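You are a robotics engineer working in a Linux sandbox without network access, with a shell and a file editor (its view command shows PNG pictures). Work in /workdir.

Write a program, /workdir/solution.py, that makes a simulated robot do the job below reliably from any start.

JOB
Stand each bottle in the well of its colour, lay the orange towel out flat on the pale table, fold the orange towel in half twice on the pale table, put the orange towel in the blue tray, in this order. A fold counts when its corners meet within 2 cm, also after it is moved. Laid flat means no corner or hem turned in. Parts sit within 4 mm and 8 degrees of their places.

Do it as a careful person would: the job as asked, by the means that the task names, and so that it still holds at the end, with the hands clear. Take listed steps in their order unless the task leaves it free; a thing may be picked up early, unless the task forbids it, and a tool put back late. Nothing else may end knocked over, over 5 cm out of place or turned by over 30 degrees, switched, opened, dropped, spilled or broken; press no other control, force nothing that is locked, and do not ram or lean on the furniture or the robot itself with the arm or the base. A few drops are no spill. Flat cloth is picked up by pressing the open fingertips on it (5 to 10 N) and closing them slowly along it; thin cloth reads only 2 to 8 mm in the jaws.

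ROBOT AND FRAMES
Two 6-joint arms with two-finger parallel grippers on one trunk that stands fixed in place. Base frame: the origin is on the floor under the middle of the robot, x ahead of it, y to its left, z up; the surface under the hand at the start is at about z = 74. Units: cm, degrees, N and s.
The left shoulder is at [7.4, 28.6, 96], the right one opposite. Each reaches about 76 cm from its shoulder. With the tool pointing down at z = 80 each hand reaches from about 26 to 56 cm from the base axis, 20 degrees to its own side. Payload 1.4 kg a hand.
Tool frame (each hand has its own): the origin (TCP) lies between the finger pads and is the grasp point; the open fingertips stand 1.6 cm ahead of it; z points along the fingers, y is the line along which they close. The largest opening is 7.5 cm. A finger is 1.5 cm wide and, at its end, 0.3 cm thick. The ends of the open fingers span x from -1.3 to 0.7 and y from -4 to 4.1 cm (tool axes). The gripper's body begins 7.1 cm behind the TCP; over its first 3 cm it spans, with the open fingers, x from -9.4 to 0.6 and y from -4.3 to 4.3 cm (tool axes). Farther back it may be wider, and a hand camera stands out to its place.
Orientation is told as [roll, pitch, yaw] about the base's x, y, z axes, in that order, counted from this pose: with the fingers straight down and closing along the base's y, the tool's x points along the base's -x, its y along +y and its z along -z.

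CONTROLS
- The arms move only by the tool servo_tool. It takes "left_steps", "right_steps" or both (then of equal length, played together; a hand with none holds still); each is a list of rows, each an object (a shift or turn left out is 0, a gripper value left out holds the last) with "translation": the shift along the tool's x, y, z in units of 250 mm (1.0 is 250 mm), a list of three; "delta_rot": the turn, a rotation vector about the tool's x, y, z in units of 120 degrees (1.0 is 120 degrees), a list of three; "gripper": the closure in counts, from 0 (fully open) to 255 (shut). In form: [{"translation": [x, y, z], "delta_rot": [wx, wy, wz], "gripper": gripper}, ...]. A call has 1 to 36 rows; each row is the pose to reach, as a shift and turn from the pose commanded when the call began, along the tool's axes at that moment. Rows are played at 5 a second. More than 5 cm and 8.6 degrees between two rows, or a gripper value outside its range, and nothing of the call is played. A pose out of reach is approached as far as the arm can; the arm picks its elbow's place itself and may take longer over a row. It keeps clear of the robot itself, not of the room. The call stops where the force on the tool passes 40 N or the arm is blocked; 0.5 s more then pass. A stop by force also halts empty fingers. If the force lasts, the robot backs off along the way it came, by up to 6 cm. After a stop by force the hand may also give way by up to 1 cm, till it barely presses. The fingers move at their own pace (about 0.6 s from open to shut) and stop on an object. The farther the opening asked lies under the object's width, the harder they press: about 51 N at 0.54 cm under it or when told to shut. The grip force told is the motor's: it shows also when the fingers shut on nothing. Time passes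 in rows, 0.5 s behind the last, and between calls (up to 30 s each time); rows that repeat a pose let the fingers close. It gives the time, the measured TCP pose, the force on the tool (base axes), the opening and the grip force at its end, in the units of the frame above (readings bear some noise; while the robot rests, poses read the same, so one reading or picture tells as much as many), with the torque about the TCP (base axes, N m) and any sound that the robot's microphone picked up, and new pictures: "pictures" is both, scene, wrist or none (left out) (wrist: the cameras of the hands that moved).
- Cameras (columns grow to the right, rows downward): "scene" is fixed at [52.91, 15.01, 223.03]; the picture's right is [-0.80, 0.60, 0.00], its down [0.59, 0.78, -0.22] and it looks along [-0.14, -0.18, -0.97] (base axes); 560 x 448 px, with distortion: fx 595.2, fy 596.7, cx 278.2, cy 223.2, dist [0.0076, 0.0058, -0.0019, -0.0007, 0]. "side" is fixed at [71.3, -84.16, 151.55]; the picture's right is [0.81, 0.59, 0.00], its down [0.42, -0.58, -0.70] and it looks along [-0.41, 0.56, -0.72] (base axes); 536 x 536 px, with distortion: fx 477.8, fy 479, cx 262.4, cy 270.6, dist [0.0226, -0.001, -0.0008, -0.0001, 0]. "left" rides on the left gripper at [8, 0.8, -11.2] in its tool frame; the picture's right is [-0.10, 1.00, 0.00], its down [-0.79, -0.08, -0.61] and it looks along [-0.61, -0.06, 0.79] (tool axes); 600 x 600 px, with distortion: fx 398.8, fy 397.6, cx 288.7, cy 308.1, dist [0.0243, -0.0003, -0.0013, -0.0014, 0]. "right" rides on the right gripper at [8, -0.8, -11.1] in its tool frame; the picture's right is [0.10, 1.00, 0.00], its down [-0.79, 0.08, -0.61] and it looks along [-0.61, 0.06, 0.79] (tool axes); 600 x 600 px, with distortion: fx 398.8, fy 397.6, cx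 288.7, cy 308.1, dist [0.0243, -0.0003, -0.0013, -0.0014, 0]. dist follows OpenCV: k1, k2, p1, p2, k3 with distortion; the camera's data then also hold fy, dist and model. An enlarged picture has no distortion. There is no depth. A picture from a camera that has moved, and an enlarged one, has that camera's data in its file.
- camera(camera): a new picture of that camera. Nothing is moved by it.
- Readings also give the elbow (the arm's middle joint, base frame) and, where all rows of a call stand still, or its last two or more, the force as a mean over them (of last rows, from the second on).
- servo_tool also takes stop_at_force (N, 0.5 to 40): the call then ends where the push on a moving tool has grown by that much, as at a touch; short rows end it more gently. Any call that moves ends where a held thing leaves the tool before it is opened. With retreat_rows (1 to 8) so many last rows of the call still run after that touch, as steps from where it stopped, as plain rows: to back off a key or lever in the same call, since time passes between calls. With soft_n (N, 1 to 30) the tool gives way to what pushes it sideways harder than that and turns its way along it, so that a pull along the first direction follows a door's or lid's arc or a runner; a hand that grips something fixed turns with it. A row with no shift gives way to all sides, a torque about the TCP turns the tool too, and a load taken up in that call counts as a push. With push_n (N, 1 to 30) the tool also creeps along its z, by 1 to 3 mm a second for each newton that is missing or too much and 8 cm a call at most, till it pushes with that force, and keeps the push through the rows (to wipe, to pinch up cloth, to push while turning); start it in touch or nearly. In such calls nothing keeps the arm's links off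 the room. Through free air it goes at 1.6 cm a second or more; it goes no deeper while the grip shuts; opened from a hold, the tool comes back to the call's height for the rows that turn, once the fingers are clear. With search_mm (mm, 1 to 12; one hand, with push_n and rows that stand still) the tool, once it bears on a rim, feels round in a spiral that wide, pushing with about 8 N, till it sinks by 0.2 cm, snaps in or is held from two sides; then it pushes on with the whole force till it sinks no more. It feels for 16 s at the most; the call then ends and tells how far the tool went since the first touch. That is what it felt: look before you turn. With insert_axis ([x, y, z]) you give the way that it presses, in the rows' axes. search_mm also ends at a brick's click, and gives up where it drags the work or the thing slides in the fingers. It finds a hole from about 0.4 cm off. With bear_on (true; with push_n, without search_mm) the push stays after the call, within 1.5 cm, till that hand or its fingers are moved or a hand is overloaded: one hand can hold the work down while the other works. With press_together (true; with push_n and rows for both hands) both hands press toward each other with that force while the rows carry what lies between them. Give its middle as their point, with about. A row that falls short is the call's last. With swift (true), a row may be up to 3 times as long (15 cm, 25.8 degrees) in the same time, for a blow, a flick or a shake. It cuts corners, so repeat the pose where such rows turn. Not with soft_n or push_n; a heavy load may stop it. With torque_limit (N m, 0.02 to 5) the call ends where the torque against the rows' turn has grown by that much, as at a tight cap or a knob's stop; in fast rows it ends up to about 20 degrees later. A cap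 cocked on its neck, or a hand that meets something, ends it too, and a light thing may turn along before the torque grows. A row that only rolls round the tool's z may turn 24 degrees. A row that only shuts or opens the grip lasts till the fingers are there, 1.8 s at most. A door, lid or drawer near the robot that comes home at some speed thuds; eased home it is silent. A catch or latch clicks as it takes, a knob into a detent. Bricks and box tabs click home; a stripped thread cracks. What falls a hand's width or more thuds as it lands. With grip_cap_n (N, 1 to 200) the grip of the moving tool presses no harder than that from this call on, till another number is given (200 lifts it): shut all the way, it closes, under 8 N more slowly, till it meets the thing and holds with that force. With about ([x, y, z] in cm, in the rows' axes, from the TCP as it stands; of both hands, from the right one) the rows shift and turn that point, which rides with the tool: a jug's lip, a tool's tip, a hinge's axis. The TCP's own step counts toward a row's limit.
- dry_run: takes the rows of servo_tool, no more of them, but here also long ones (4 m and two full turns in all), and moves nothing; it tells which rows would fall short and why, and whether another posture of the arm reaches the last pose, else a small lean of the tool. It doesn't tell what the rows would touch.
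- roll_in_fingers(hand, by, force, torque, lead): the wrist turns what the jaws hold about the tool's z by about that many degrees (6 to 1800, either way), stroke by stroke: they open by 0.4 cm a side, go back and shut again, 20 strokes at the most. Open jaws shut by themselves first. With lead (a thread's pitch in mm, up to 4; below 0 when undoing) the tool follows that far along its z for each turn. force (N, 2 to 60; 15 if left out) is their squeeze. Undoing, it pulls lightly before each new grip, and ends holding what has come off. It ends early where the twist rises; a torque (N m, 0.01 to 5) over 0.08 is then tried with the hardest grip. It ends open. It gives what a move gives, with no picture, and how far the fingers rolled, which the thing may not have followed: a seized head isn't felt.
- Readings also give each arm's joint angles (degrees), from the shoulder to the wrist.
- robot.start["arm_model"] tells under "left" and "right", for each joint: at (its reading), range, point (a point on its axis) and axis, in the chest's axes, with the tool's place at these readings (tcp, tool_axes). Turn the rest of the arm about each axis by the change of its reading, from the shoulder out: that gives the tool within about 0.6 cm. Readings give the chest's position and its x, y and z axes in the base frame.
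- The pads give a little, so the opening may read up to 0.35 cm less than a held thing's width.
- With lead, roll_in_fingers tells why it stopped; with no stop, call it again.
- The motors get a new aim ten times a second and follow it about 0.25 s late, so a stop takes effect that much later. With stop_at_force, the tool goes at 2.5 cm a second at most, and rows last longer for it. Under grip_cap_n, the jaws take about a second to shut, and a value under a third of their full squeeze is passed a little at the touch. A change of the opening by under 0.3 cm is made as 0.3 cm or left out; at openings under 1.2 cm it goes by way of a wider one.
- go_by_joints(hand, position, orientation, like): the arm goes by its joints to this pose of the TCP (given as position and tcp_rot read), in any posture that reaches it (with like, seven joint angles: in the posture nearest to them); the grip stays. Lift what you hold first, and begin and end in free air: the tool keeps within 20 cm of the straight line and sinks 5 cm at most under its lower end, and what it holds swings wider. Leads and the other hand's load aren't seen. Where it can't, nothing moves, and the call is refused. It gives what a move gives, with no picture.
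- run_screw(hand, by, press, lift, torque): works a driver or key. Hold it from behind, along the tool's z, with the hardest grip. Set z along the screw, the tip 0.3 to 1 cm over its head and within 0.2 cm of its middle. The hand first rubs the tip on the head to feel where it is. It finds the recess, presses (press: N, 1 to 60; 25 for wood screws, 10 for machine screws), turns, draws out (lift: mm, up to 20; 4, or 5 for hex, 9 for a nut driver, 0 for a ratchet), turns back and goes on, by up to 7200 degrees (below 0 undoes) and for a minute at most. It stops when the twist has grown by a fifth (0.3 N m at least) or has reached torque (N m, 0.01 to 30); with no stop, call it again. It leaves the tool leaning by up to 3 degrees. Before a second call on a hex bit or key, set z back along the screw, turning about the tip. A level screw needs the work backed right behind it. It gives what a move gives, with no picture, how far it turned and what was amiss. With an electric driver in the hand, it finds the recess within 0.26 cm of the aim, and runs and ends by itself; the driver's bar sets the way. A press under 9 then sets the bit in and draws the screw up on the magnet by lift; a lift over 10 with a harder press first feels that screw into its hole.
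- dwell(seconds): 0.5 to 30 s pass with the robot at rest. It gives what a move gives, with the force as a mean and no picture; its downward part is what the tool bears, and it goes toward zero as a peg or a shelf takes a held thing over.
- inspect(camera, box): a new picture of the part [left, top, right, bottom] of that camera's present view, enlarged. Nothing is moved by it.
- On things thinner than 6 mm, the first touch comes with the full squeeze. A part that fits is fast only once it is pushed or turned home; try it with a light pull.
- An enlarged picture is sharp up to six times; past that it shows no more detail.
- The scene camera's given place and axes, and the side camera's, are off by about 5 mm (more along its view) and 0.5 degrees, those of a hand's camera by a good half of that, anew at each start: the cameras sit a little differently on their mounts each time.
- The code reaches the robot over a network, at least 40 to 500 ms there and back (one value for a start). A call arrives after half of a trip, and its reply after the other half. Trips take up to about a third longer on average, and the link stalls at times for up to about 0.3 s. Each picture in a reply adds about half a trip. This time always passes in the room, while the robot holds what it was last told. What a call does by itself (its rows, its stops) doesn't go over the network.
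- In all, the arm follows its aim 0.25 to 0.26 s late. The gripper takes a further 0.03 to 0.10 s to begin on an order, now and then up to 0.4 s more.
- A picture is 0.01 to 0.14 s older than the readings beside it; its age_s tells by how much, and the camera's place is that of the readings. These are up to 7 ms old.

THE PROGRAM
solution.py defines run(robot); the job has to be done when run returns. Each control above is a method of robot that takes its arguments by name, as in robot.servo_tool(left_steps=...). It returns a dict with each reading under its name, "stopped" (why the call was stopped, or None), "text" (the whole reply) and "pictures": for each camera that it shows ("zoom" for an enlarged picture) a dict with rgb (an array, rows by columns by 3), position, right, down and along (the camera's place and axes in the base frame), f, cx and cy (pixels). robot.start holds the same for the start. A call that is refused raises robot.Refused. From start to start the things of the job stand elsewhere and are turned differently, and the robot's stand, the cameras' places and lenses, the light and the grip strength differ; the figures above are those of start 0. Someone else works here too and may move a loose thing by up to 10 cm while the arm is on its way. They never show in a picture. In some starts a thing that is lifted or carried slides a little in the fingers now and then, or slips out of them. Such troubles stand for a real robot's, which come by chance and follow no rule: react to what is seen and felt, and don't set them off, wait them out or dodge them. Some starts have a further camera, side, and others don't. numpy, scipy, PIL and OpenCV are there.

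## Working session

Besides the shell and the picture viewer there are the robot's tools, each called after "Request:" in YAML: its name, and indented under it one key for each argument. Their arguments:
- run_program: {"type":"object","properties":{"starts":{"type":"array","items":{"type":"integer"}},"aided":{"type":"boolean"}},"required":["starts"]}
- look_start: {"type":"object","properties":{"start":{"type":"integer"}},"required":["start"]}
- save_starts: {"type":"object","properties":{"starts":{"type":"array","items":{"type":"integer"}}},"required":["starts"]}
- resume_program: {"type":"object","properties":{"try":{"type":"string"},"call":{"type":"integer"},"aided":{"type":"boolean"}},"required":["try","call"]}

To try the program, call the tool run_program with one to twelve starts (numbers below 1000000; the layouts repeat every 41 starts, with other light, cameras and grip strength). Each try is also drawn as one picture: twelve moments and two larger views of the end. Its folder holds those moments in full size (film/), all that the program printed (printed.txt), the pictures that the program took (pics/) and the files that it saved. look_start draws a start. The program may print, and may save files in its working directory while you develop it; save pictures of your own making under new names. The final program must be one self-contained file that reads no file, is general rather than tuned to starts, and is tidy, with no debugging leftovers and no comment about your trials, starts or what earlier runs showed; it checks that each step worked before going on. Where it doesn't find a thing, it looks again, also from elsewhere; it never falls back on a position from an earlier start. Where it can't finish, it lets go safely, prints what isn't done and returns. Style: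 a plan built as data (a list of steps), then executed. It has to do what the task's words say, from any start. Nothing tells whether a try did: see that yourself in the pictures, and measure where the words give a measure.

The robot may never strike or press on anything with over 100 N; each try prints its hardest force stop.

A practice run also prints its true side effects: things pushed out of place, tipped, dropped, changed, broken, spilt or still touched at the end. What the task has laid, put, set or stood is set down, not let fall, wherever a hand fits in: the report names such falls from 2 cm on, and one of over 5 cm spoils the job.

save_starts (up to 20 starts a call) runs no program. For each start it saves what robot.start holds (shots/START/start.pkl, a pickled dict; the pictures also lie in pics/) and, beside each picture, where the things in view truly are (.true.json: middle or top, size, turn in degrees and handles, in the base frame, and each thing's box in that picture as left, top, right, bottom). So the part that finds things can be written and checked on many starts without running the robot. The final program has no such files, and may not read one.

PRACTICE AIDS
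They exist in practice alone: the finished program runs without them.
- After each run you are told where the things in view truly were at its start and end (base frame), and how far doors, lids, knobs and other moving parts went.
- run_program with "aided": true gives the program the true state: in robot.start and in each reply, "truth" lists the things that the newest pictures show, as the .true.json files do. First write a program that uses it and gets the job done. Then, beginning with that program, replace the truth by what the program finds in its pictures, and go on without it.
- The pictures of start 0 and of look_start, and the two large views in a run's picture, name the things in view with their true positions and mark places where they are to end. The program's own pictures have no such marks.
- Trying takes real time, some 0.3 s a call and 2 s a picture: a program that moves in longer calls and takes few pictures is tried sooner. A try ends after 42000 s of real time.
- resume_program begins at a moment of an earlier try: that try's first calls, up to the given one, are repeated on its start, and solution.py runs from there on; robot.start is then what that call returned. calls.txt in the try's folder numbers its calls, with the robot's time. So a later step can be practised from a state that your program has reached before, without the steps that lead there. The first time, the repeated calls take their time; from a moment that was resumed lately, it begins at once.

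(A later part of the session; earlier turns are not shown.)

View /workdir/viz/a.jpg

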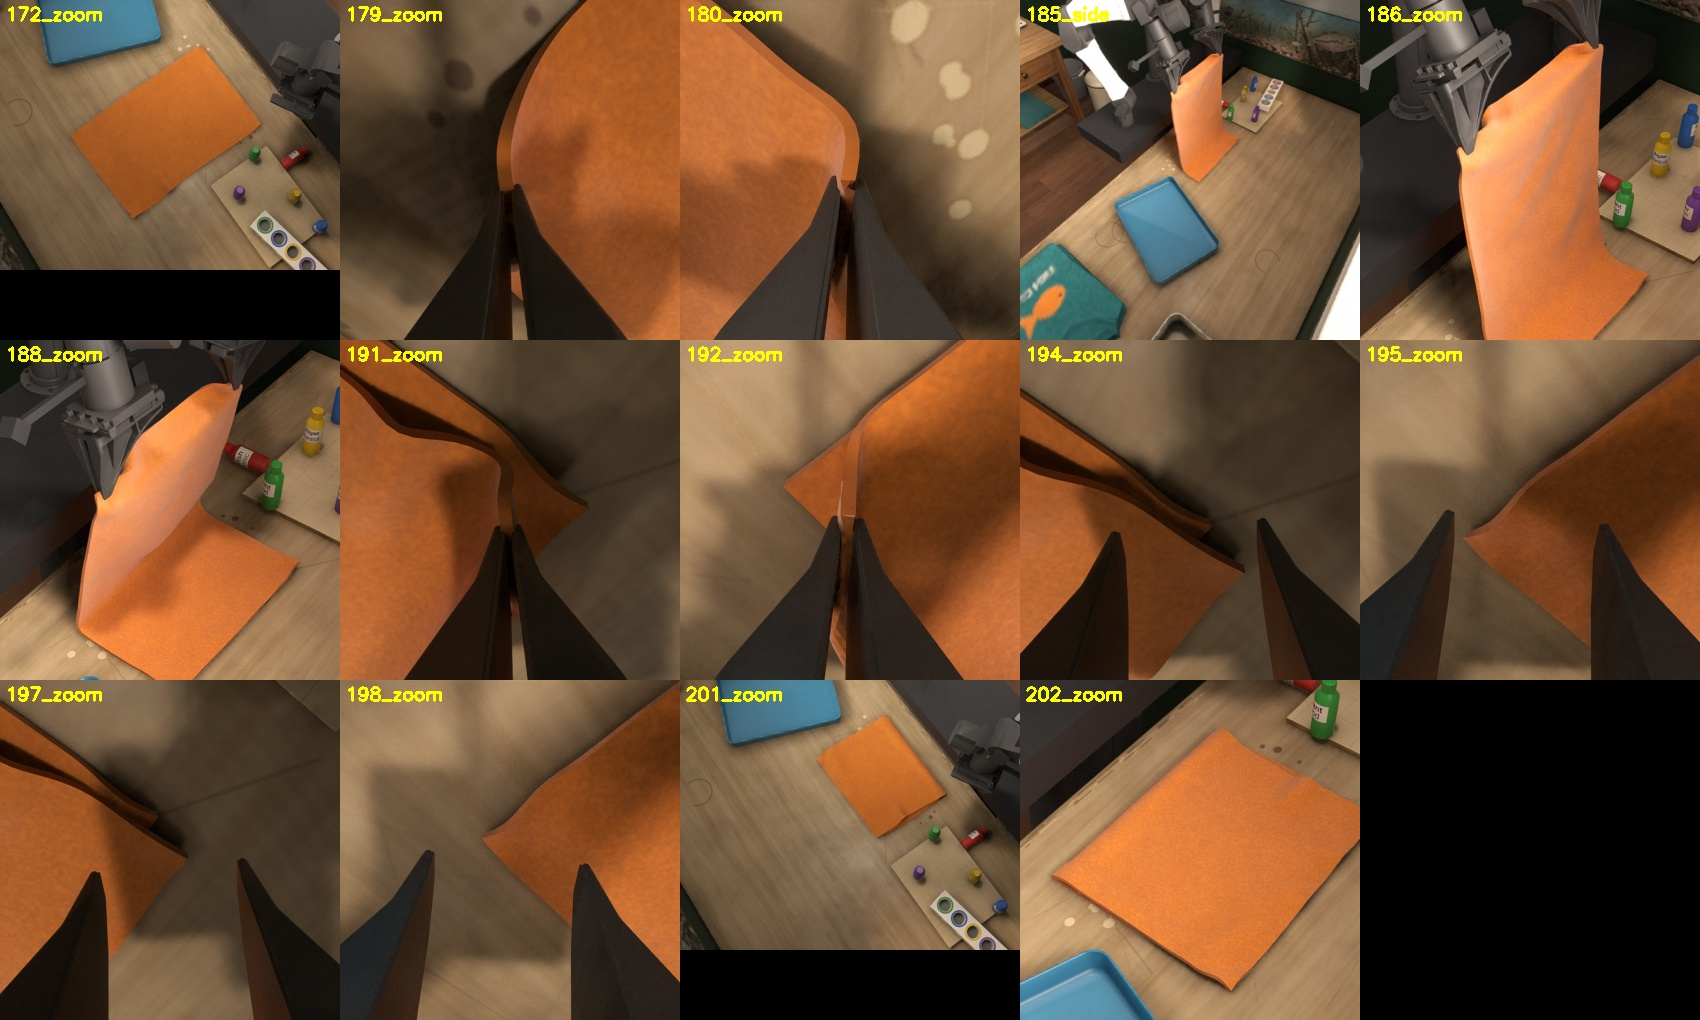

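```bash
cd /workdir
python3 - <<'E'
s=open('/workdir/src/p6_cloth.py').read()
s=s.replace('''"point across opening anchored")''','''"point across opening anchored tilt", defaults=[5.5, True, 0.0])''')
s=s.replace('''            low = tip_pose(at_height(pinch.point, TABLE_Z), attitude(pinch.across + flip + off, lean))
''','''            low = tip_pose(at_height(pinch.point, TABLE_Z),
                           attitude(pinch.across + flip + off, lean, -np.sign(flip) * pinch.tilt))
''')
s=s.replace("for hand, pinch in zip(order, pinches):\n            low","for hand, pinch, motion in zip(order, pinches, then or [None] * 2):\n            low")
s=s.replace('''            if then:
                later = awkwardness(rig, hand, Pose(placed(then, low.p), then.R @ low.R), obstacles)
''','''            if motion:
                later = awkwardness(rig, hand, Pose(placed(motion, low.p), motion.R @ low.R), obstacles)
''')
s=s.replace("drift = pinch.anchored * pose.R[:, 1] * np.sign(pose.R[:, 1] @ heading(pinch.across)) / 2","drift = pinch.anchored * at_height(pose.R[:, 1], 0) * np.sign(pose.R[:, 1] @ heading(pinch.across)) / 2")
open('/workdir/src/p6_cloth.py','w').write(s)
E
cat > src/t14.py <<'E'
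def fold_over(rig,O,F,width,length,layers,target,drag=0):
    a=bearing(F.R[:,0])
    P=[Pinch(placed(F,[1.15,s*(width/2-.95),0]),a-30*s,5.5,True,8.*(layers-1)) for s in (1,-1)]
    then=[motion_between(frame(p.point,0),frame(placed(F,[length-drag-4.7,s*(width/2-1.3),3]),65*s)) for p,s in zip(P,(1,-1))]
    cost,gr=plan_grasps(rig,P,O,15.,then=then);dbg(cost,{h:(yaw_of(g.pose.R),g.pose.R[:,2]) for h,g in gr.items()})
    S={h:np.sign(local(F,g.pinch.point)[1]) for h,g in gr.items()}
    hover(rig,gr,O)
    try: pinch_cloth(rig,gr,.6*layers)
    finally:
        for h in gr: wrist_zoom(rig,h)
    dbg(tc().ravel(),[x.tip for x in rig.arms.values()])
    def st(E,x,z,share):
        T={}
        for h,s in S.items():
            now=(bearing(gr[h].pose.R[:,1])-a+90)%180-90
            T[h]=Pose(placed(E,[x,(width/2-1.2)*s,z]),turn('z',share*(38*s-now))@gr[h].pose.R)
        return T,25
    if drag: carry(rig,[st(F,3,8,0),st(F,4,18,.2),st(F,6,31,.4)],O,speed=14)
    else: carry(rig,[st(F,4,7,.1),st(F,8,11,.3),st(F,13,12,.5)],O,speed=12)
    side_zoom(rig,placed(F,[8,0,12]),22)
    E=target()
    carry(rig,([st(F,5,23,.5),st(E,-15,15,.6)] if drag else [])+[st(E,-9,8,.8),st(E,-4.7,2.5+.5*layers,1)],O,speed=10)
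    for h in gr: wrist_zoom(rig,h)
    dbg(tc().ravel(),[x.tip for x in rig.arms.values()])
    out={h:heading(bearing(E.R[:,0])+40*s) for h,s in S.items()}
    rig.move({h:[shifted(rig.arms[h].aim,out[h]*k) for k in (.5,1,1.5,2)] for h in HANDS},opening=[1.5,2.5,3.5,4.5],loaded=True)
    rig.move({h:[shifted(rig.arms[h].aim,out[h]*1.5+4*UP)] for h in HANDS},speed=8)
    for h in gr: wrist_zoom(rig,h)
    raise_hands(rig,O);clear_view(rig,GRID);corners(rig,False);side_zoom(rig,placed(E,[-9,0,0]),19)
def edge(l,r): return frame(at_height((l+r)/2,74),bearing(l-r)-90)
def run(robot):
    rig=resumed_rig(robot);O=true_obstacles()
    try:
        c=tc();fold_over(rig,O,edge(c[2],c[3]),29.6,45,1,lambda:edge(tc()[1],tc()[0]),22);dbg('FOLD1')
        c=tc();E=edge(c[1],c[0]);b=22.3*E.R[:,0]
        fold_over(rig,O,edge(c[1],c[1]-b),22.3,29.6,2,lambda:edge(tc()[0],tc()[0]-b))
    except Trouble as e: print('trouble',e);corners(rig)
E
sed -i "s/Pose(np.array(t\['centre'\]),turn/Pose(np.array(t['centre'])-OFF,turn/" src/tcommon.py
python3 dev/build.py res tcommon t14
cat > dev/f1.py <<'E'
from fake import *
import time
sol.VERBOSE=True
rig=Rig(Fake(22));O=[ball(np.array([31.4,7.5,81]),2),ball(np.array([40.8,13.5,81]),2)];GRID=Grid((18,-35),(60,8),4).points().reshape(-1,3)
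wrist_zoom=side_zoom=corners=lambda *a:None
tc=lambda:np.zeros(0)
exec(open('../src/t14.py').read())
fold_over(rig,O,frame([24,-13,74],0),29.6,45,1,lambda:frame([47,-14,74],0),22)
fold_over(rig,O,frame([36,1,74],-90),22.3,29.6,2,lambda:frame([36,-29,74],-90))
fold_over(rig,O,frame([36,-29,74],90),22.3,29.6,2,lambda:frame([36,1,74],90))
E
cd dev && python3 f1.py | sed 's/array//g;s/np.float64//g'
```

```text
1047 lines
1.4549485820838397 {'left': ((-109.99999999999999), ([-0.06, -0.16, -0.98])), 'right': ((-59.999999999999986), ([-0.09,  0.15, -0.98]))}
[] [([27.73, -0.08, 78.6 ]), ([ 27.53, -25.47,  78.6 ])]
  carry [('l', ([27. ,  0.6, 82. ]), ([0., 0., 0.])), ('r', ([ 27. , -26.6,  82. ]), ([0., 0., 0.]))] 0.014234878006783656
  carry [('l', ([28. ,  0.6, 92. ]), ([0., 0., 0.])), ('r', ([ 28. , -26.6,  92. ]), ([0., 0., 0.]))] 0.12526040809421
  carry [('l', ([ 30. ,   0.6, 105. ]), ([  0., -30.,   0.])), ('r', ([ 30. , -26.6, 105. ]), ([  0., -30.,   0.]))] 0.8745872993924497
  carry [('l', ([29. ,  0.6, 97. ]), ([0., 0., 0.])), ('r', ([ 29. , -26.6,  97. ]), ([  0., -15.,   0.]))] 0.18291190593806184
  carry [('l', ([32. , -0.4, 89. ]), ([0., 0., 0.])), ('r', ([ 32. , -27.6,  89. ]), ([0., 0., 0.]))] 0.0689960390330692
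  carry [('l', ([38. , -0.4, 82. ]), ([0., 0., 0.])), ('r', ([ 38. , -27.6,  82. ]), ([0., 0., 0.]))] 0.17522447688646875
  carry [('l', ([42.3, -0.4, 77. ]), ([0., 0., 0.])), ('r', ([ 42.3, -27.6,  77. ]), ([ 0.,  0., 15.]))] 0.46405921100786945
[] [([42.3, -0.4, 77. ]), ([ 42.3, -27.6,  77. ])]
43.629961582100655 {'right': ((160.00000000000003), ([ 0.12, -0.19, -0.98])), 'left': ((-119.99999999999999), ([ 0.03, -0.22, -0.98]))}
[] [([28.17, -1.48, 79.2 ]), ([45.23, -2.7 , 79.2 ])]
  carry [('r', ([45.95, -3.  , 81.  ]), ([  0.,   0., -15.])), ('l', ([26.05, -3.  , 81.  ]), ([ 0.,  0., 15.]))] 1.2446738322734814
  carry [('r', ([45.95, -7.  , 85.  ]), ([  0.,   0., -30.])), ('l', ([26.05, -7.  , 85.  ]), ([-15., -15.,  15.]))] 2.6929580346326945
  carry [('r', ([ 45.95, -12.  ,  86.  ]), ([  0.,   0., -45.])), ('l', ([ 26.05, -12.  ,  86.  ]), ([  0., -30.,   0.]))] 5.665815566083236
  carry [('r', ([ 45.95, -20.  ,  82.  ]), ([60.,  0., 30.])), ('l', ([ 26.05, -20.  ,  82.  ]), ([-15.,   0.,  30.]))] 8.177970596567214
  carry [('r', ([ 45.95, -24.3 ,  77.5 ]), ([30.,  0., 30.])), ('l', ([ 26.05, -24.3 ,  77.5 ]), ([-15.,  15.,  45.]))] 5.621300294705505
[] [([ 26.05, -24.3 ,  77.5 ]), ([ 45.95, -24.3 ,  77.5 ])]
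inf {'left': ((119.99999999999999), ([ 0.36, -0.37, -0.86])), 'right': ((29.999999999999986), ([-0.07,  0.12, -0.99]))}
  !! left [ 28.7  -18.86  93.9 ] [ -72.43   34.57   77.92   43.92   11.75 -125.42] slack -7.4 clear 9.6
  !! left [ 28.14 -20.32  93.22] [ -73.42   36.35   77.33   42.18   12.76 -132.05] slack -14.0 clear 8.8
  !! left [ 27.58 -21.78  92.54] [ -74.27   38.24   76.49   40.5    13.63 -138.83] slack -20.8 clear 7.6
  !! left [ 27.02 -23.24  91.87] [ -75.     40.24   75.36   38.93   14.36 -145.76] slack -27.8 clear 6.5
  !! left [ 26.46 -24.71  91.19] [ -75.62   42.37   73.89   37.5    14.95 -152.81] slack -34.8 clear 5.4
  !! left [ 25.9  -26.17  90.51] [ -76.14   44.64   72.04   36.26   15.38 -159.97] slack -42.0 clear 4.4
  !! left [ 25.33 -27.63  89.83] [ -76.58   47.09   69.72   35.26   15.67 -167.22] slack -49.2 clear 3.5
  !! left [ 25.34 -27.64  86.38] [ -76.58   49.59   73.35   29.15   15.67 -167.22] slack -49.2 clear 0.5
  !! left [ 25.34 -27.65  82.93] [ -76.58   52.83   75.69   23.58   15.67 -167.22] slack -49.2 clear -1.4
  !! left [ 25.34 -27.66  79.48] [ -76.58   56.74   76.84   18.54   15.67 -167.22] slack -49.2 clear -1.4
  !! left [ 25.34 -27.66  77.97] [ -76.58   58.63   77.     16.5    15.67 -167.22] slack -49.2 clear -1.4
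  !! left [ 25.34 -27.66  76.96] [ -76.58   59.95   76.98   15.21   15.67 -167.22] slack -49.2 clear -1.4
  !! left [ 25.39 -27.76  77.03] [ -76.55   60.07   76.56   15.5    15.65 -167.25] slack -49.3 clear -1.3
  !! left [ 25.34 -27.66  76.96] [ -76.58   59.95   76.98   15.21   15.67 -167.22] slack -49.2 clear -1.4
  !! left [ 25.39 -27.76  77.03] [ -76.55   60.07   76.56   15.5    15.65 -167.25] slack -49.3 clear -1.3
  !! left [ 25.55 -27.53  76.96] [ -76.3    59.78   77.34   14.95   15.54 -167.48] slack -49.5 clear -1.2
  !! left [ 25.81 -27.49  77.02] [ -76.     59.73   77.28   14.97   15.4  -167.76] slack -49.8 clear -0.9
  !! left [ 25.98 -27.27  76.96] [ -75.75   59.45   78.05   14.43   15.29 -167.98] slack -50.0 clear -0.7
  !! left [ 26.24 -27.23  77.02] [ -75.45   59.41   77.98   14.47   15.15 -168.26] slack -50.3 clear -0.5
  !! left [ 26.4  -27.01  76.96] [ -75.2    59.14   78.73   13.93   15.03 -168.49] slack -50.5 clear -0.3
  !! left [ 26.66 -26.97  77.02] [ -74.9    59.1    78.65   13.98   14.89 -168.77] slack -50.8 clear -0.1
  !! left [ 26.82 -26.74  76.96] [ -74.64   58.83   79.38   13.45   14.78 -169.  ] slack -51.0 clear -0.0
  !! left [ 27.08 -26.7   77.02] [ -74.34   58.8    79.29   13.5    14.63 -169.28] slack -51.3 clear 0.2
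  !! left [ 27.67 -26.22  76.96] [ -73.52   58.27   80.62   12.53   14.25 -170.03] slack -52.0 clear 0.6
  !! left [ 27.67 -26.21  78.3 ] [ -73.52   56.48   80.63   14.29   14.25 -170.03] slack -52.0 clear 0.9
  !! left [ 27.67 -26.21  79.64] [ -73.52   54.77   80.48   16.14   14.25 -170.03] slack -52.0 clear 0.9
  !! left [ 27.67 -26.21  80.98] [ -73.52   53.16   80.16   18.07   14.25 -170.03] slack -52.0 clear 0.9
[] [([ 28.11, -26.4 ,  79.19]), ([ 44.83, -25.49,  79.2 ])]
  carry [('l', ([ 26.05, -25.  ,  81.  ]), ([-15.,  45.,  45.])), ('r', ([ 45.95, -25.  ,  81.  ]), ([0., 0., 0.]))] 7.784040653723898
  carry [('l', ([ 26.05, -21.  ,  85.  ]), ([-15.,  15.,  30.])), ('r', ([ 45.95, -21.  ,  85.  ]), ([15.,  0.,  0.]))] 2.075829526774672
  carry [('l', ([ 26.05, -16.  ,  86.  ]), ([-15.,  15.,  15.])), ('r', ([ 45.95, -16.  ,  86.  ]), ([30.,  0.,  0.]))] 1.2260840197089977
  !! left [ 27.52 -26.04  81.18] [ -73.64   53.46   77.41   22.63   12.26 -161.95] slack -43.9 clear 0.3
  !! left [ 27.37 -25.87  81.38] [ -73.63   53.82   74.68   26.76    9.94 -154.12] slack -36.1 clear -0.2
  !! left [ 27.22 -25.69  81.58] [ -73.51   54.21   72.04   30.41    7.37 -146.53] slack -28.5 clear -0.6
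  !! left [ 27.08 -25.52  81.79] [ -73.27   54.59   69.58   33.55    4.59 -139.14] slack -21.1 clear -0.7
  !! left [ 26.93 -25.35  81.99] [ -72.93   54.93   67.36   36.13    1.67 -131.93] slack -13.9 clear 0.0
  !! left [ 26.78 -25.18  82.19] [ -72.49   55.17   65.48   38.14   -1.36 -124.84] slack -6.8 clear 0.8
  carry [('l', ([26.05, -8.  , 82.  ]), ([-30.,  15.,  15.])), ('r', ([45.95, -8.  , 82.  ]), ([15.,  0.,  0.]))] 1.6594273210051493
  carry [('l', ([26.05, -3.7 , 77.5 ]), ([-30.,  15.,  30.])), ('r', ([45.95, -3.7 , 77.5 ]), ([15.,  0.,  0.]))] 2.4562556335070576
[] [([26.05, -3.7 , 77.5 ]), ([45.95, -3.7 , 77.5 ])]
```

```bash
cd /workdir && ls && wc -l src/* && cat src/p1_base.py
```

```text
dev
pics
runs
shots
solution.py
src
start0
viz
   32 src/dbg.py
   22 src/e1.py
   22 src/e2.py
   26 src/e3.py
   74 src/lib0.py
  105 src/old_p6.py
  474 src/p1_base.py
  162 src/p2_reach.py
  149 src/p3_calibrate.py
  151 src/p6_cloth.py
   13 src/res.py
   57 src/t1.py
   14 src/t10.py
   11 src/t11.py
   23 src/t12.py
   29 src/t13.py
   37 src/t14.py
   27 src/t2.py
   40 src/t3.py
   42 src/t4.py
   40 src/t5.py
   35 src/t6.py
   37 src/t7.py
   19 src/t8.py
   15 src/t9.py
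   29 src/tcommon.py
 1685 total
"""Stand five bottles in their wells, then flatten, fold and put away a towel.

All lengths are in cm and all angles in degrees, in the robot's base frame.
The arms are first calibrated against the scene camera, using the grain of the table.
run() then builds the plan as a list of steps and carries it out, checking each step.
"""
import itertools
from collections import namedtuple

import cv2
import numpy as np
from scipy.optimize import least_squares, linear_sum_assignment
from scipy.spatial.transform import Rotation

TABLE_Z = 74.0
UP = np.array([0.0, 0.0, 1.0])
HANDS = {"left": 1, "right": -1}
FINGERS_DOWN = np.diag([-1.0, 1.0, -1.0])
FULL_OPENING = 7.5
FINGERTIP = np.array([-0.1, 0.0, 1.6])
WRIST = np.array([-4.4, 0.0, -16.63])
UPPER_ARM, FOREARM, FOREARM_BEND, WRIST_LINK = 26.4, 25.224, 13.76, 7.4
JOINT_RANGE = np.array([[-140, 140], [-88, 118], [20, 175], [-88, 88], [-88, 88], [-118, 118]])
TRAVEL_Z = 88.0

Pose = namedtuple("Pose", "p R")


class Trouble(Exception):
    """An attempt did not go as planned."""


# ---------------------------------------------------------------- geometry

def turn(axes, degrees):
    return Rotation.from_euler(axes, degrees, degrees=True).as_matrix()


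def turn_by(vector):
    return Rotation.from_rotvec(vector, degrees=True).as_matrix()


def turn_vector(matrix):
    return Rotation.from_matrix(matrix).as_rotvec(degrees=True)


def norm(v):
    return np.linalg.norm(v, axis=-1)


def unit(v):
    return np.asarray(v, float) / np.maximum(norm(v), 1e-9)[..., None]


def heading(degrees):
    a = np.radians(degrees)
    return np.stack([np.cos(a), np.sin(a), 0 * a], -1)


def bearing(v):
    return np.degrees(np.arctan2(v[..., 1], v[..., 0]))


def wrapped(degrees):
    return (degrees + 180) % 360 - 180


def at_height(p, z):
    p = np.asarray(p, float)
    return np.stack([p[..., 0], p[..., 1], 0 * p[..., 0] + z], -1)


def attitude(yaw, lean=0.0, side=0.0):
    """Axes of a tool turned by yaw, whose fingers lean toward yaw and to the left of that."""
    yaw, lean, side = np.broadcast_arrays(yaw, lean, side)
    return (turn_by(yaw[..., None] * UP) @ turn_by(np.stack([side, -lean, 0 * yaw], -1))
            @ FINGERS_DOWN)


def yaw_of(R):
    M = R @ FINGERS_DOWN
    return np.degrees(np.arctan2(M[..., 1, 0] - M[..., 0, 1], M[..., 0, 0] + M[..., 1, 1]))


def combinations(*values):
    return np.array(list(itertools.product(*values)), float).T


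def tip_pose(tip, R):
    return Pose(np.asarray(tip, float) - R @ FINGERTIP, R)


def shifted(pose, by):
    return Pose(pose.p + by, pose.R)


def placed(pose, points):
    return pose.p + np.asarray(points, float) @ pose.R.T


def chosen(poses, index):
    return Pose(poses.p[index], poses.R[index])


def stacked(poses):
    return Pose(*map(np.array, zip(*poses)))


def local(pose, points):
    return (points - pose.p) @ pose.R


def circle(radius, z=0.0, count=24):
    return radius * heading(np.arange(count) * 360 / count) + z * UP


def rectangle(length, width):
    return np.array([[1, 1, 0], [-1, 1, 0], [-1, -1, 0], [1, -1, 0]]) * [length / 2, width / 2, 0]


# ---------------------------------------------------------------- arm model

def shoulder(hand):
    return np.array([6.0, 30.0 * HANDS[hand], 96.0])


def skeleton(hand, q):
    """The elbow, the forearm's end, the wrist and the tool's pose at joint angles q."""
    pitch = q[..., 1] + q[..., 2] + q[..., 3] - 180
    out = heading(q[..., 0])

    def link(length, degrees):
        a = np.radians(degrees)[..., None]
        return length * (np.sin(a) * out + np.cos(a) * UP)

    elbow = shoulder(hand) + 2 * out + link(UPPER_ARM, q[..., 1])
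    end = elbow + link(FOREARM, q[..., 1] + q[..., 2] - FOREARM_BEND)
    wrist = end - link(WRIST_LINK, pitch)
    R = (turn_by(q[..., :1] * UP) @ turn("YXZ", np.stack([pitch, q[..., 4], q[..., 5]], -1))
         @ FINGERS_DOWN)
    return elbow, end, wrist, Pose(wrist - R @ WRIST, R)


def forward(hand, q):
    return skeleton(hand, np.asarray(q, float))[3]


def inverse(hand, pose):
    """Joint angles for a pose; one that is too far away gives a straight elbow."""
    w = pose.p + pose.R @ WRIST - shoulder(hand)
    swing = bearing(w)
    M = turn_by(-swing[..., None] * UP) @ pose.R @ FINGERS_DOWN
    pitch = np.arctan2(M[..., 0, 2], M[..., 2, 2])
    tilt = -np.arcsin(np.clip(M[..., 1, 2], -1, 1))
    roll = np.arctan2(M[..., 1, 0], M[..., 1, 1])
    r = norm(w[..., :2]) + WRIST_LINK * np.sin(pitch) - 2
    z = w[..., 2] + WRIST_LINK * np.cos(pitch)
    cosine = (r * r + z * z - UPPER_ARM ** 2 - FOREARM ** 2) / (2 * UPPER_ARM * FOREARM)
    bend = np.arccos(np.clip(cosine, -1, 1))
    lift = np.arctan2(r, z) - np.arctan2(FOREARM * np.sin(bend), UPPER_ARM + FOREARM * np.cos(bend))
    bend = bend + np.radians(FOREARM_BEND)
    return np.degrees(np.stack(
        [np.radians(swing), lift, bend, np.pi + pitch - lift - bend, tilt, roll], -1))


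def joint_errors(q, errors):
    """True minus read joint angles: six zero offsets, and the sag of four joints."""
    lift, fore, pitch, tilt = np.radians(
        [q[..., 1], q[..., 1] + q[..., 2] - FOREARM_BEND, q[..., 1:4].sum(-1) - 180, q[..., 4]])
    lever = np.sin(fore) - 0.35 * np.sin(pitch)
    load = np.stack([0 * lift, (np.sin(lift) + lever) / 2, lever, -np.sin(pitch),
                     -np.sin(tilt) * np.cos(pitch), 0 * lift], -1)
    return errors[:6] + load * np.r_[0, errors[6:10], 0]


# Six joint offsets, four sags, and the shift and turn of the hand camera on its mount.
USUAL_ERRORS = np.r_[np.zeros(6), 0, 0.45, 0.55, 0.13, np.zeros(6)]
ERROR_SPREAD = np.r_[1.2, 0.7, 0.9, 2, 2, 2, [0.25] * 4, [0.22] * 3, [0.25] * 3]


class Arm:
    """One arm: converts between true poses and those that its motors read and are told."""

    def __init__(self, hand, reading):
        self.hand = hand
        self.errors = USUAL_ERRORS
        self.take(reading)
        self.told = self.read
        view = View.of(reading["pictures"][hand])
        self.mount = Pose(local(self.read, view.pose.p), self.read.R.T @ view.pose.R)

    def take(self, reading):
        self.read = Pose(np.array(reading[self.hand + "_position"], float),
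                         turn("xyz", reading[self.hand + "_tcp_rot"]) @ FINGERS_DOWN)
        self.opening = reading[self.hand + "_grip_width"]
        self.force = np.array(reading[self.hand + "_force"], float)

    def truly(self, pose, errors=None):
        q = inverse(self.hand, pose)
        return forward(self.hand, q + joint_errors(q, self.errors if errors is None else errors))

    def joints_for(self, pose):
        q = inverse(self.hand, pose)
        return q - joint_errors(q, self.errors)

    def slack(self, pose):
        """Degrees left before the first joint comes to its end; below 0 is out of reach."""
        q = self.joints_for(pose)
        return np.minimum(q - JOINT_RANGE[:, 0], JOINT_RANGE[:, 1] - q).min(-1)

    def camera_pose(self, read, errors):
        tool = self.truly(read, errors)
        return Pose(tool.p + tool.R @ (self.mount.p + errors[10:13]),
                    tool.R @ turn_by(errors[13:16]) @ self.mount.R)

    @property
    def pose(self):
        return self.truly(self.read)

    @property
    def aim(self):
        return self.truly(self.told)

    @property
    def tip(self):
        return placed(self.pose, FINGERTIP)

    def between(self, a, b, fractions):
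        """Poses on the way from a to b: straight where the joints allow it."""
        t = np.asarray(fractions)[:, None]
        line = a.p + t * (b.p - a.p)
        straight = Pose(line, a.R @ turn_by(t * turn_vector(a.R.T @ b.R)))
        qa, qb = inverse(self.hand, a), inverse(self.hand, b)
        swung = forward(self.hand, qa + t * (qb - qa))
        least = min(0, self.slack(a), self.slack(b)) - 1
        for way in (straight, Pose(line, swung.R)):
            if self.slack(way).min() >= least:
                return way
        return swung


# ---------------------------------------------------------------- pictures

class Grid:
    """A level raster: its rows run along x and its columns along y."""

    def __init__(self, low, high, step):
        self.low, self.step = np.array(low[:2], float), step
        self.shape = tuple(np.ceil((np.array(high[:2]) - self.low) / step).astype(int))

    @classmethod
    def around(cls, centre, radius, step):
        return cls(np.asarray(centre) - radius, np.asarray(centre) + radius, step)

    def point(self, cells, z=TABLE_Z):
        return at_height(self.low + self.step * np.asarray(cells, float), z)

    def points(self, z=TABLE_Z):
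        return self.point(np.moveaxis(np.indices(self.shape), 0, -1), z)

    def pixel(self, points):
        return ((np.asarray(points)[..., :2] - self.low) / self.step)[..., ::-1]


class View:
    """A picture freed of distortion, with the pose of its camera."""

    def __init__(self, rgb, K, pose):
        self.rgb, self.K, self.pose = rgb, K, pose
        self.balance = np.ones(3)

    @classmethod
    def of(cls, picture):
        K = np.array([[picture["f"], 0, picture["cx"]],
                      [0, picture.get("fy", picture["f"]), picture["cy"]], [0, 0, 1]], float)
        rgb = np.ascontiguousarray(picture["rgb"], np.uint8)
        if picture.get("dist") is not None:
            rgb = cv2.undistort(rgb, K, np.array(picture["dist"], float))
        axes = np.array([picture[k] for k in ("right", "down", "along")], float).T
        return cls(rgb, K, Pose(np.array(picture["position"], float), axes))

    def pixel(self, points):
        seen = local(self.pose, np.asarray(points, float)) @ self.K.T
        return seen[..., :2] / np.maximum(seen[..., 2:], 1e-3)

    def point(self, pixels, z):
        ray = at_height(pixels, 1) @ np.linalg.inv(self.K).T @ self.pose.R.T
        return self.pose.p + ray * (z - self.pose.p[2]) / np.minimum(ray[..., 2:], -1e-3)

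    def shows(self, points, border=0):
        px = self.pixel(points)
        return np.all((px >= border) & (px < np.array(self.rgb.shape[1::-1]) - 1 - border), -1)

    def from_above(self, image, grid, z=TABLE_Z):
        """The image, as it falls on a grid at height z."""
        H = self.K @ self.pose.R.T @ np.c_[[0, grid.step, 0], [grid.step, 0, 0],
                                           grid.point([0, 0], z) - self.pose.p]
        flat = cv2.warpPerspective(image, H, grid.shape[::-1],
                                   flags=cv2.INTER_LINEAR | cv2.WARP_INVERSE_MAP)
        rows, columns = np.ogrid[:grid.shape[0], :grid.shape[1]]
        flat[H[2, 0] * columns + H[2, 1] * rows + H[2, 2] < 1] = 0
        return flat


def sample(image, pixels):
    pixels = np.asarray(pixels, np.float32)
    flat = pixels.reshape(-1, pixels.shape[-2] if pixels.ndim > 1 else 1, 2)
    values = cv2.remap(np.asarray(image, np.float32), flat, None, cv2.INTER_LINEAR)
    return values.reshape(pixels.shape[:-1] + image.shape[2:])


def blurred(image, sigma):
    return cv2.GaussianBlur(np.asarray(image, np.float32), (0, 0), sigma)


def morph(mask, operation, radius):
    disc = cv2.getStructuringElement(cv2.MORPH_ELLIPSE, (2 * radius + 1,) * 2)
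    return cv2.morphologyEx(mask.astype(np.uint8), operation, disc) > 0


def hull_mask(shape, pixels):
    mask = np.zeros(shape[:2], np.uint8)
    corners = np.round(np.clip(pixels, -9000, 9000)).astype(np.int32).reshape(-1, 2)
    return cv2.fillConvexPoly(mask, cv2.convexHull(corners), 1) > 0


def patches(mask, least=1):
    """The connected parts of a mask with at least so many pixels, the largest first."""
    count, labels, stats, _ = cv2.connectedComponentsWithStats(mask.astype(np.uint8))
    areas = stats[:, cv2.CC_STAT_AREA]
    return [labels == k for k in 1 + np.argsort(-areas[1:count])[:12] if areas[k] >= least]


# ---------------------------------------------------------------- the robot

OUT_OF_REACH = "out of reach"


class Rig:
    """The robot's controls in terms of true poses and calibrated views."""

    def __init__(self, robot):
        self.robot = robot
        self.arms = {hand: Arm(hand, robot.start) for hand in HANDS}
        self.scene = View.of(robot.start["pictures"]["scene"])
        self.balance = {camera: np.ones(3) for camera in ("scene", *HANDS)}

    def call(self, control, **arguments):
        try:
            reply = getattr(self.robot, control)(**arguments)
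        except self.robot.Refused as refusal:
            raise Trouble(f"{control} was refused: {refusal}") from None
        for arm in self.arms.values():
            if arm.hand + "_position" in reply:
                arm.take(reply)
        return reply

    def look(self, points):
        """An enlarged scene picture that takes in these points."""
        px = self.scene.pixel(points)
        size = np.array(self.scene.rgb.shape[1::-1])
        span = size * np.clip((np.ptp(px, axis=0) / size).max(), 1 / 6, 1)
        corner = np.clip((px.min(0) + px.max(0) - span) / 2, 0, size - span)
        if span[0] > 0.9 * size[0]:
            picture = self.call("camera", camera="scene")["pictures"]["scene"]
        else:
            box = [int(v) for v in (*corner, *(corner + span))]
            picture = self.call("inspect", camera="scene", box=box)["pictures"]["zoom"]
        view = View.of(picture)
        view.pose, view.balance = self.scene.pose, self.balance["scene"]
        dbg_view(self, view, "scene")  #dbg
        return view

    def look_around(self, centre, radius):
        return self.look(centre + circle(radius))

    def hand_view(self, hand):
        view = View.of(self.call("camera", camera=hand)["pictures"][hand])
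        arm = self.arms[hand]
        view.pose, view.balance = arm.camera_pose(arm.read, arm.errors), self.balance[hand]
        dbg_view(self, view, hand)  #dbg
        return view

    def commands(self, ways, speed):
        """For each hand, the poses to tell it row by row so that it passes its waypoints."""
        rows = {hand: [] for hand in ways}
        now = {hand: self.arms[hand].told for hand in ways}

        def told(hand, goal, count):
            arm = self.arms[hand]
            return arm.between(now[hand], forward(hand, arm.joints_for(goal)),
                               np.linspace(0, 1, count + 1))

        def excess(leg):
            angles = norm(turn_vector(leg.R[:-1].transpose(0, 2, 1) @ leg.R[1:]))
            return max(norm(np.diff(leg.p, axis=0)).max() / min(speed / 5, 4.8), angles.max() / 8.3)

        for goals in zip(*ways.values()):
            count = 12
            for attempt in range(6):
                legs = [told(hand, goal, count) for hand, goal in zip(ways, goals)]
                worst = max(map(excess, legs))
                if attempt and worst <= 1:
                    break
                count = max(1, int(np.ceil(count * worst)))
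            for hand, leg in zip(ways, legs):
                rows[hand] += [Pose(p, R) for p, R in zip(leg.p[1:], leg.R[1:])]
                now[hand] = rows[hand][-1]
        return rows

    def steps(self, hand, poses, openings=None):
        origin = self.arms[hand].told
        steps = [{"translation": (local(origin, pose.p) / 25).tolist(),
                  "delta_rot": (turn_vector(origin.R.T @ pose.R) / 120).tolist()} for pose in poses]
        for step, opening in zip(steps, [] if openings is None else openings):
            step["gripper"] = int(round(255 * np.clip(1 - opening / FULL_OPENING, 0, 1)))
        return steps

    def move(self, ways, speed=23.0, opening=None, rest=0, loaded=False, **options):
        """Lead hands through their waypoints together; gives the reason if that was cut short.

        opening is one width for all rows, or a list of widths for the first rows.
        loaded tells that the hands press or pull, and so may rest away from their aim.
        """
        rows = self.commands(ways, speed)
        count = max(len(next(iter(rows.values()))), np.size(opening)) + rest
        rows = {hand: poses + poses[-1:] * (count - len(poses)) for hand, poses in rows.items()}
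        if opening is not None:
            opening = np.pad(np.atleast_1d(opening), (0, count), "edge")
        for first in range(0, count, 36):
            part = slice(first, first + 36)
            widths = None if opening is None else opening[part]
            steps = {hand + "_steps": self.steps(hand, rows[hand][part], widths) for hand in rows}
            reply = self.call("servo_tool", **steps, **options)
            stopped = OUT_OF_REACH if OUT_OF_REACH in reply["text"] else reply["stopped"]
            for hand in rows:
                arm, goal = self.arms[hand], rows[hand][part][-1]
                dbg_move(self, hand, goal, reply, options)  #dbg
                missed = (norm(arm.read.p - goal.p) > 0.45
                          or norm(turn_vector(goal.R.T @ arm.read.R)) > 1.5)
                unturned = norm(turn_vector(goal.R.T @ arm.told.R)) < 1
                if stopped or "push_n" in options or missed and not loaded:
                    arm.told = Pose(arm.read.p, goal.R if options and unturned else arm.read.R)
                else:
                    arm.told = goal
            if stopped:
                return stopped
        return None

    def travel(self, ways, **options):
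        """A move that has to run to its end."""
        stopped = self.move(ways, **options)
        if stopped:
            raise Trouble(stopped)

    def go(self, hand, *poses, **options):
        self.travel({hand: poses}, **options)

    def set_jaws(self, hands, opening, **options):
        return self.move({hand: [self.arms[hand].aim] for hand in hands}, opening=opening,
                         **options)

    def allows(self, hand, poses):
        """Whether the robot's own check finds these poses in reach, one after the other."""
        arm = self.arms[hand]
        steps = self.steps(hand, [forward(hand, arm.joints_for(pose)) for pose in poses])
        try:
            text = self.call("dry_run", **{hand + "_steps": steps})["text"]
        except Trouble:
            return False
        dbg("dry run", poses[-1].p, text)  #dbg
        return "fall short" not in text
```

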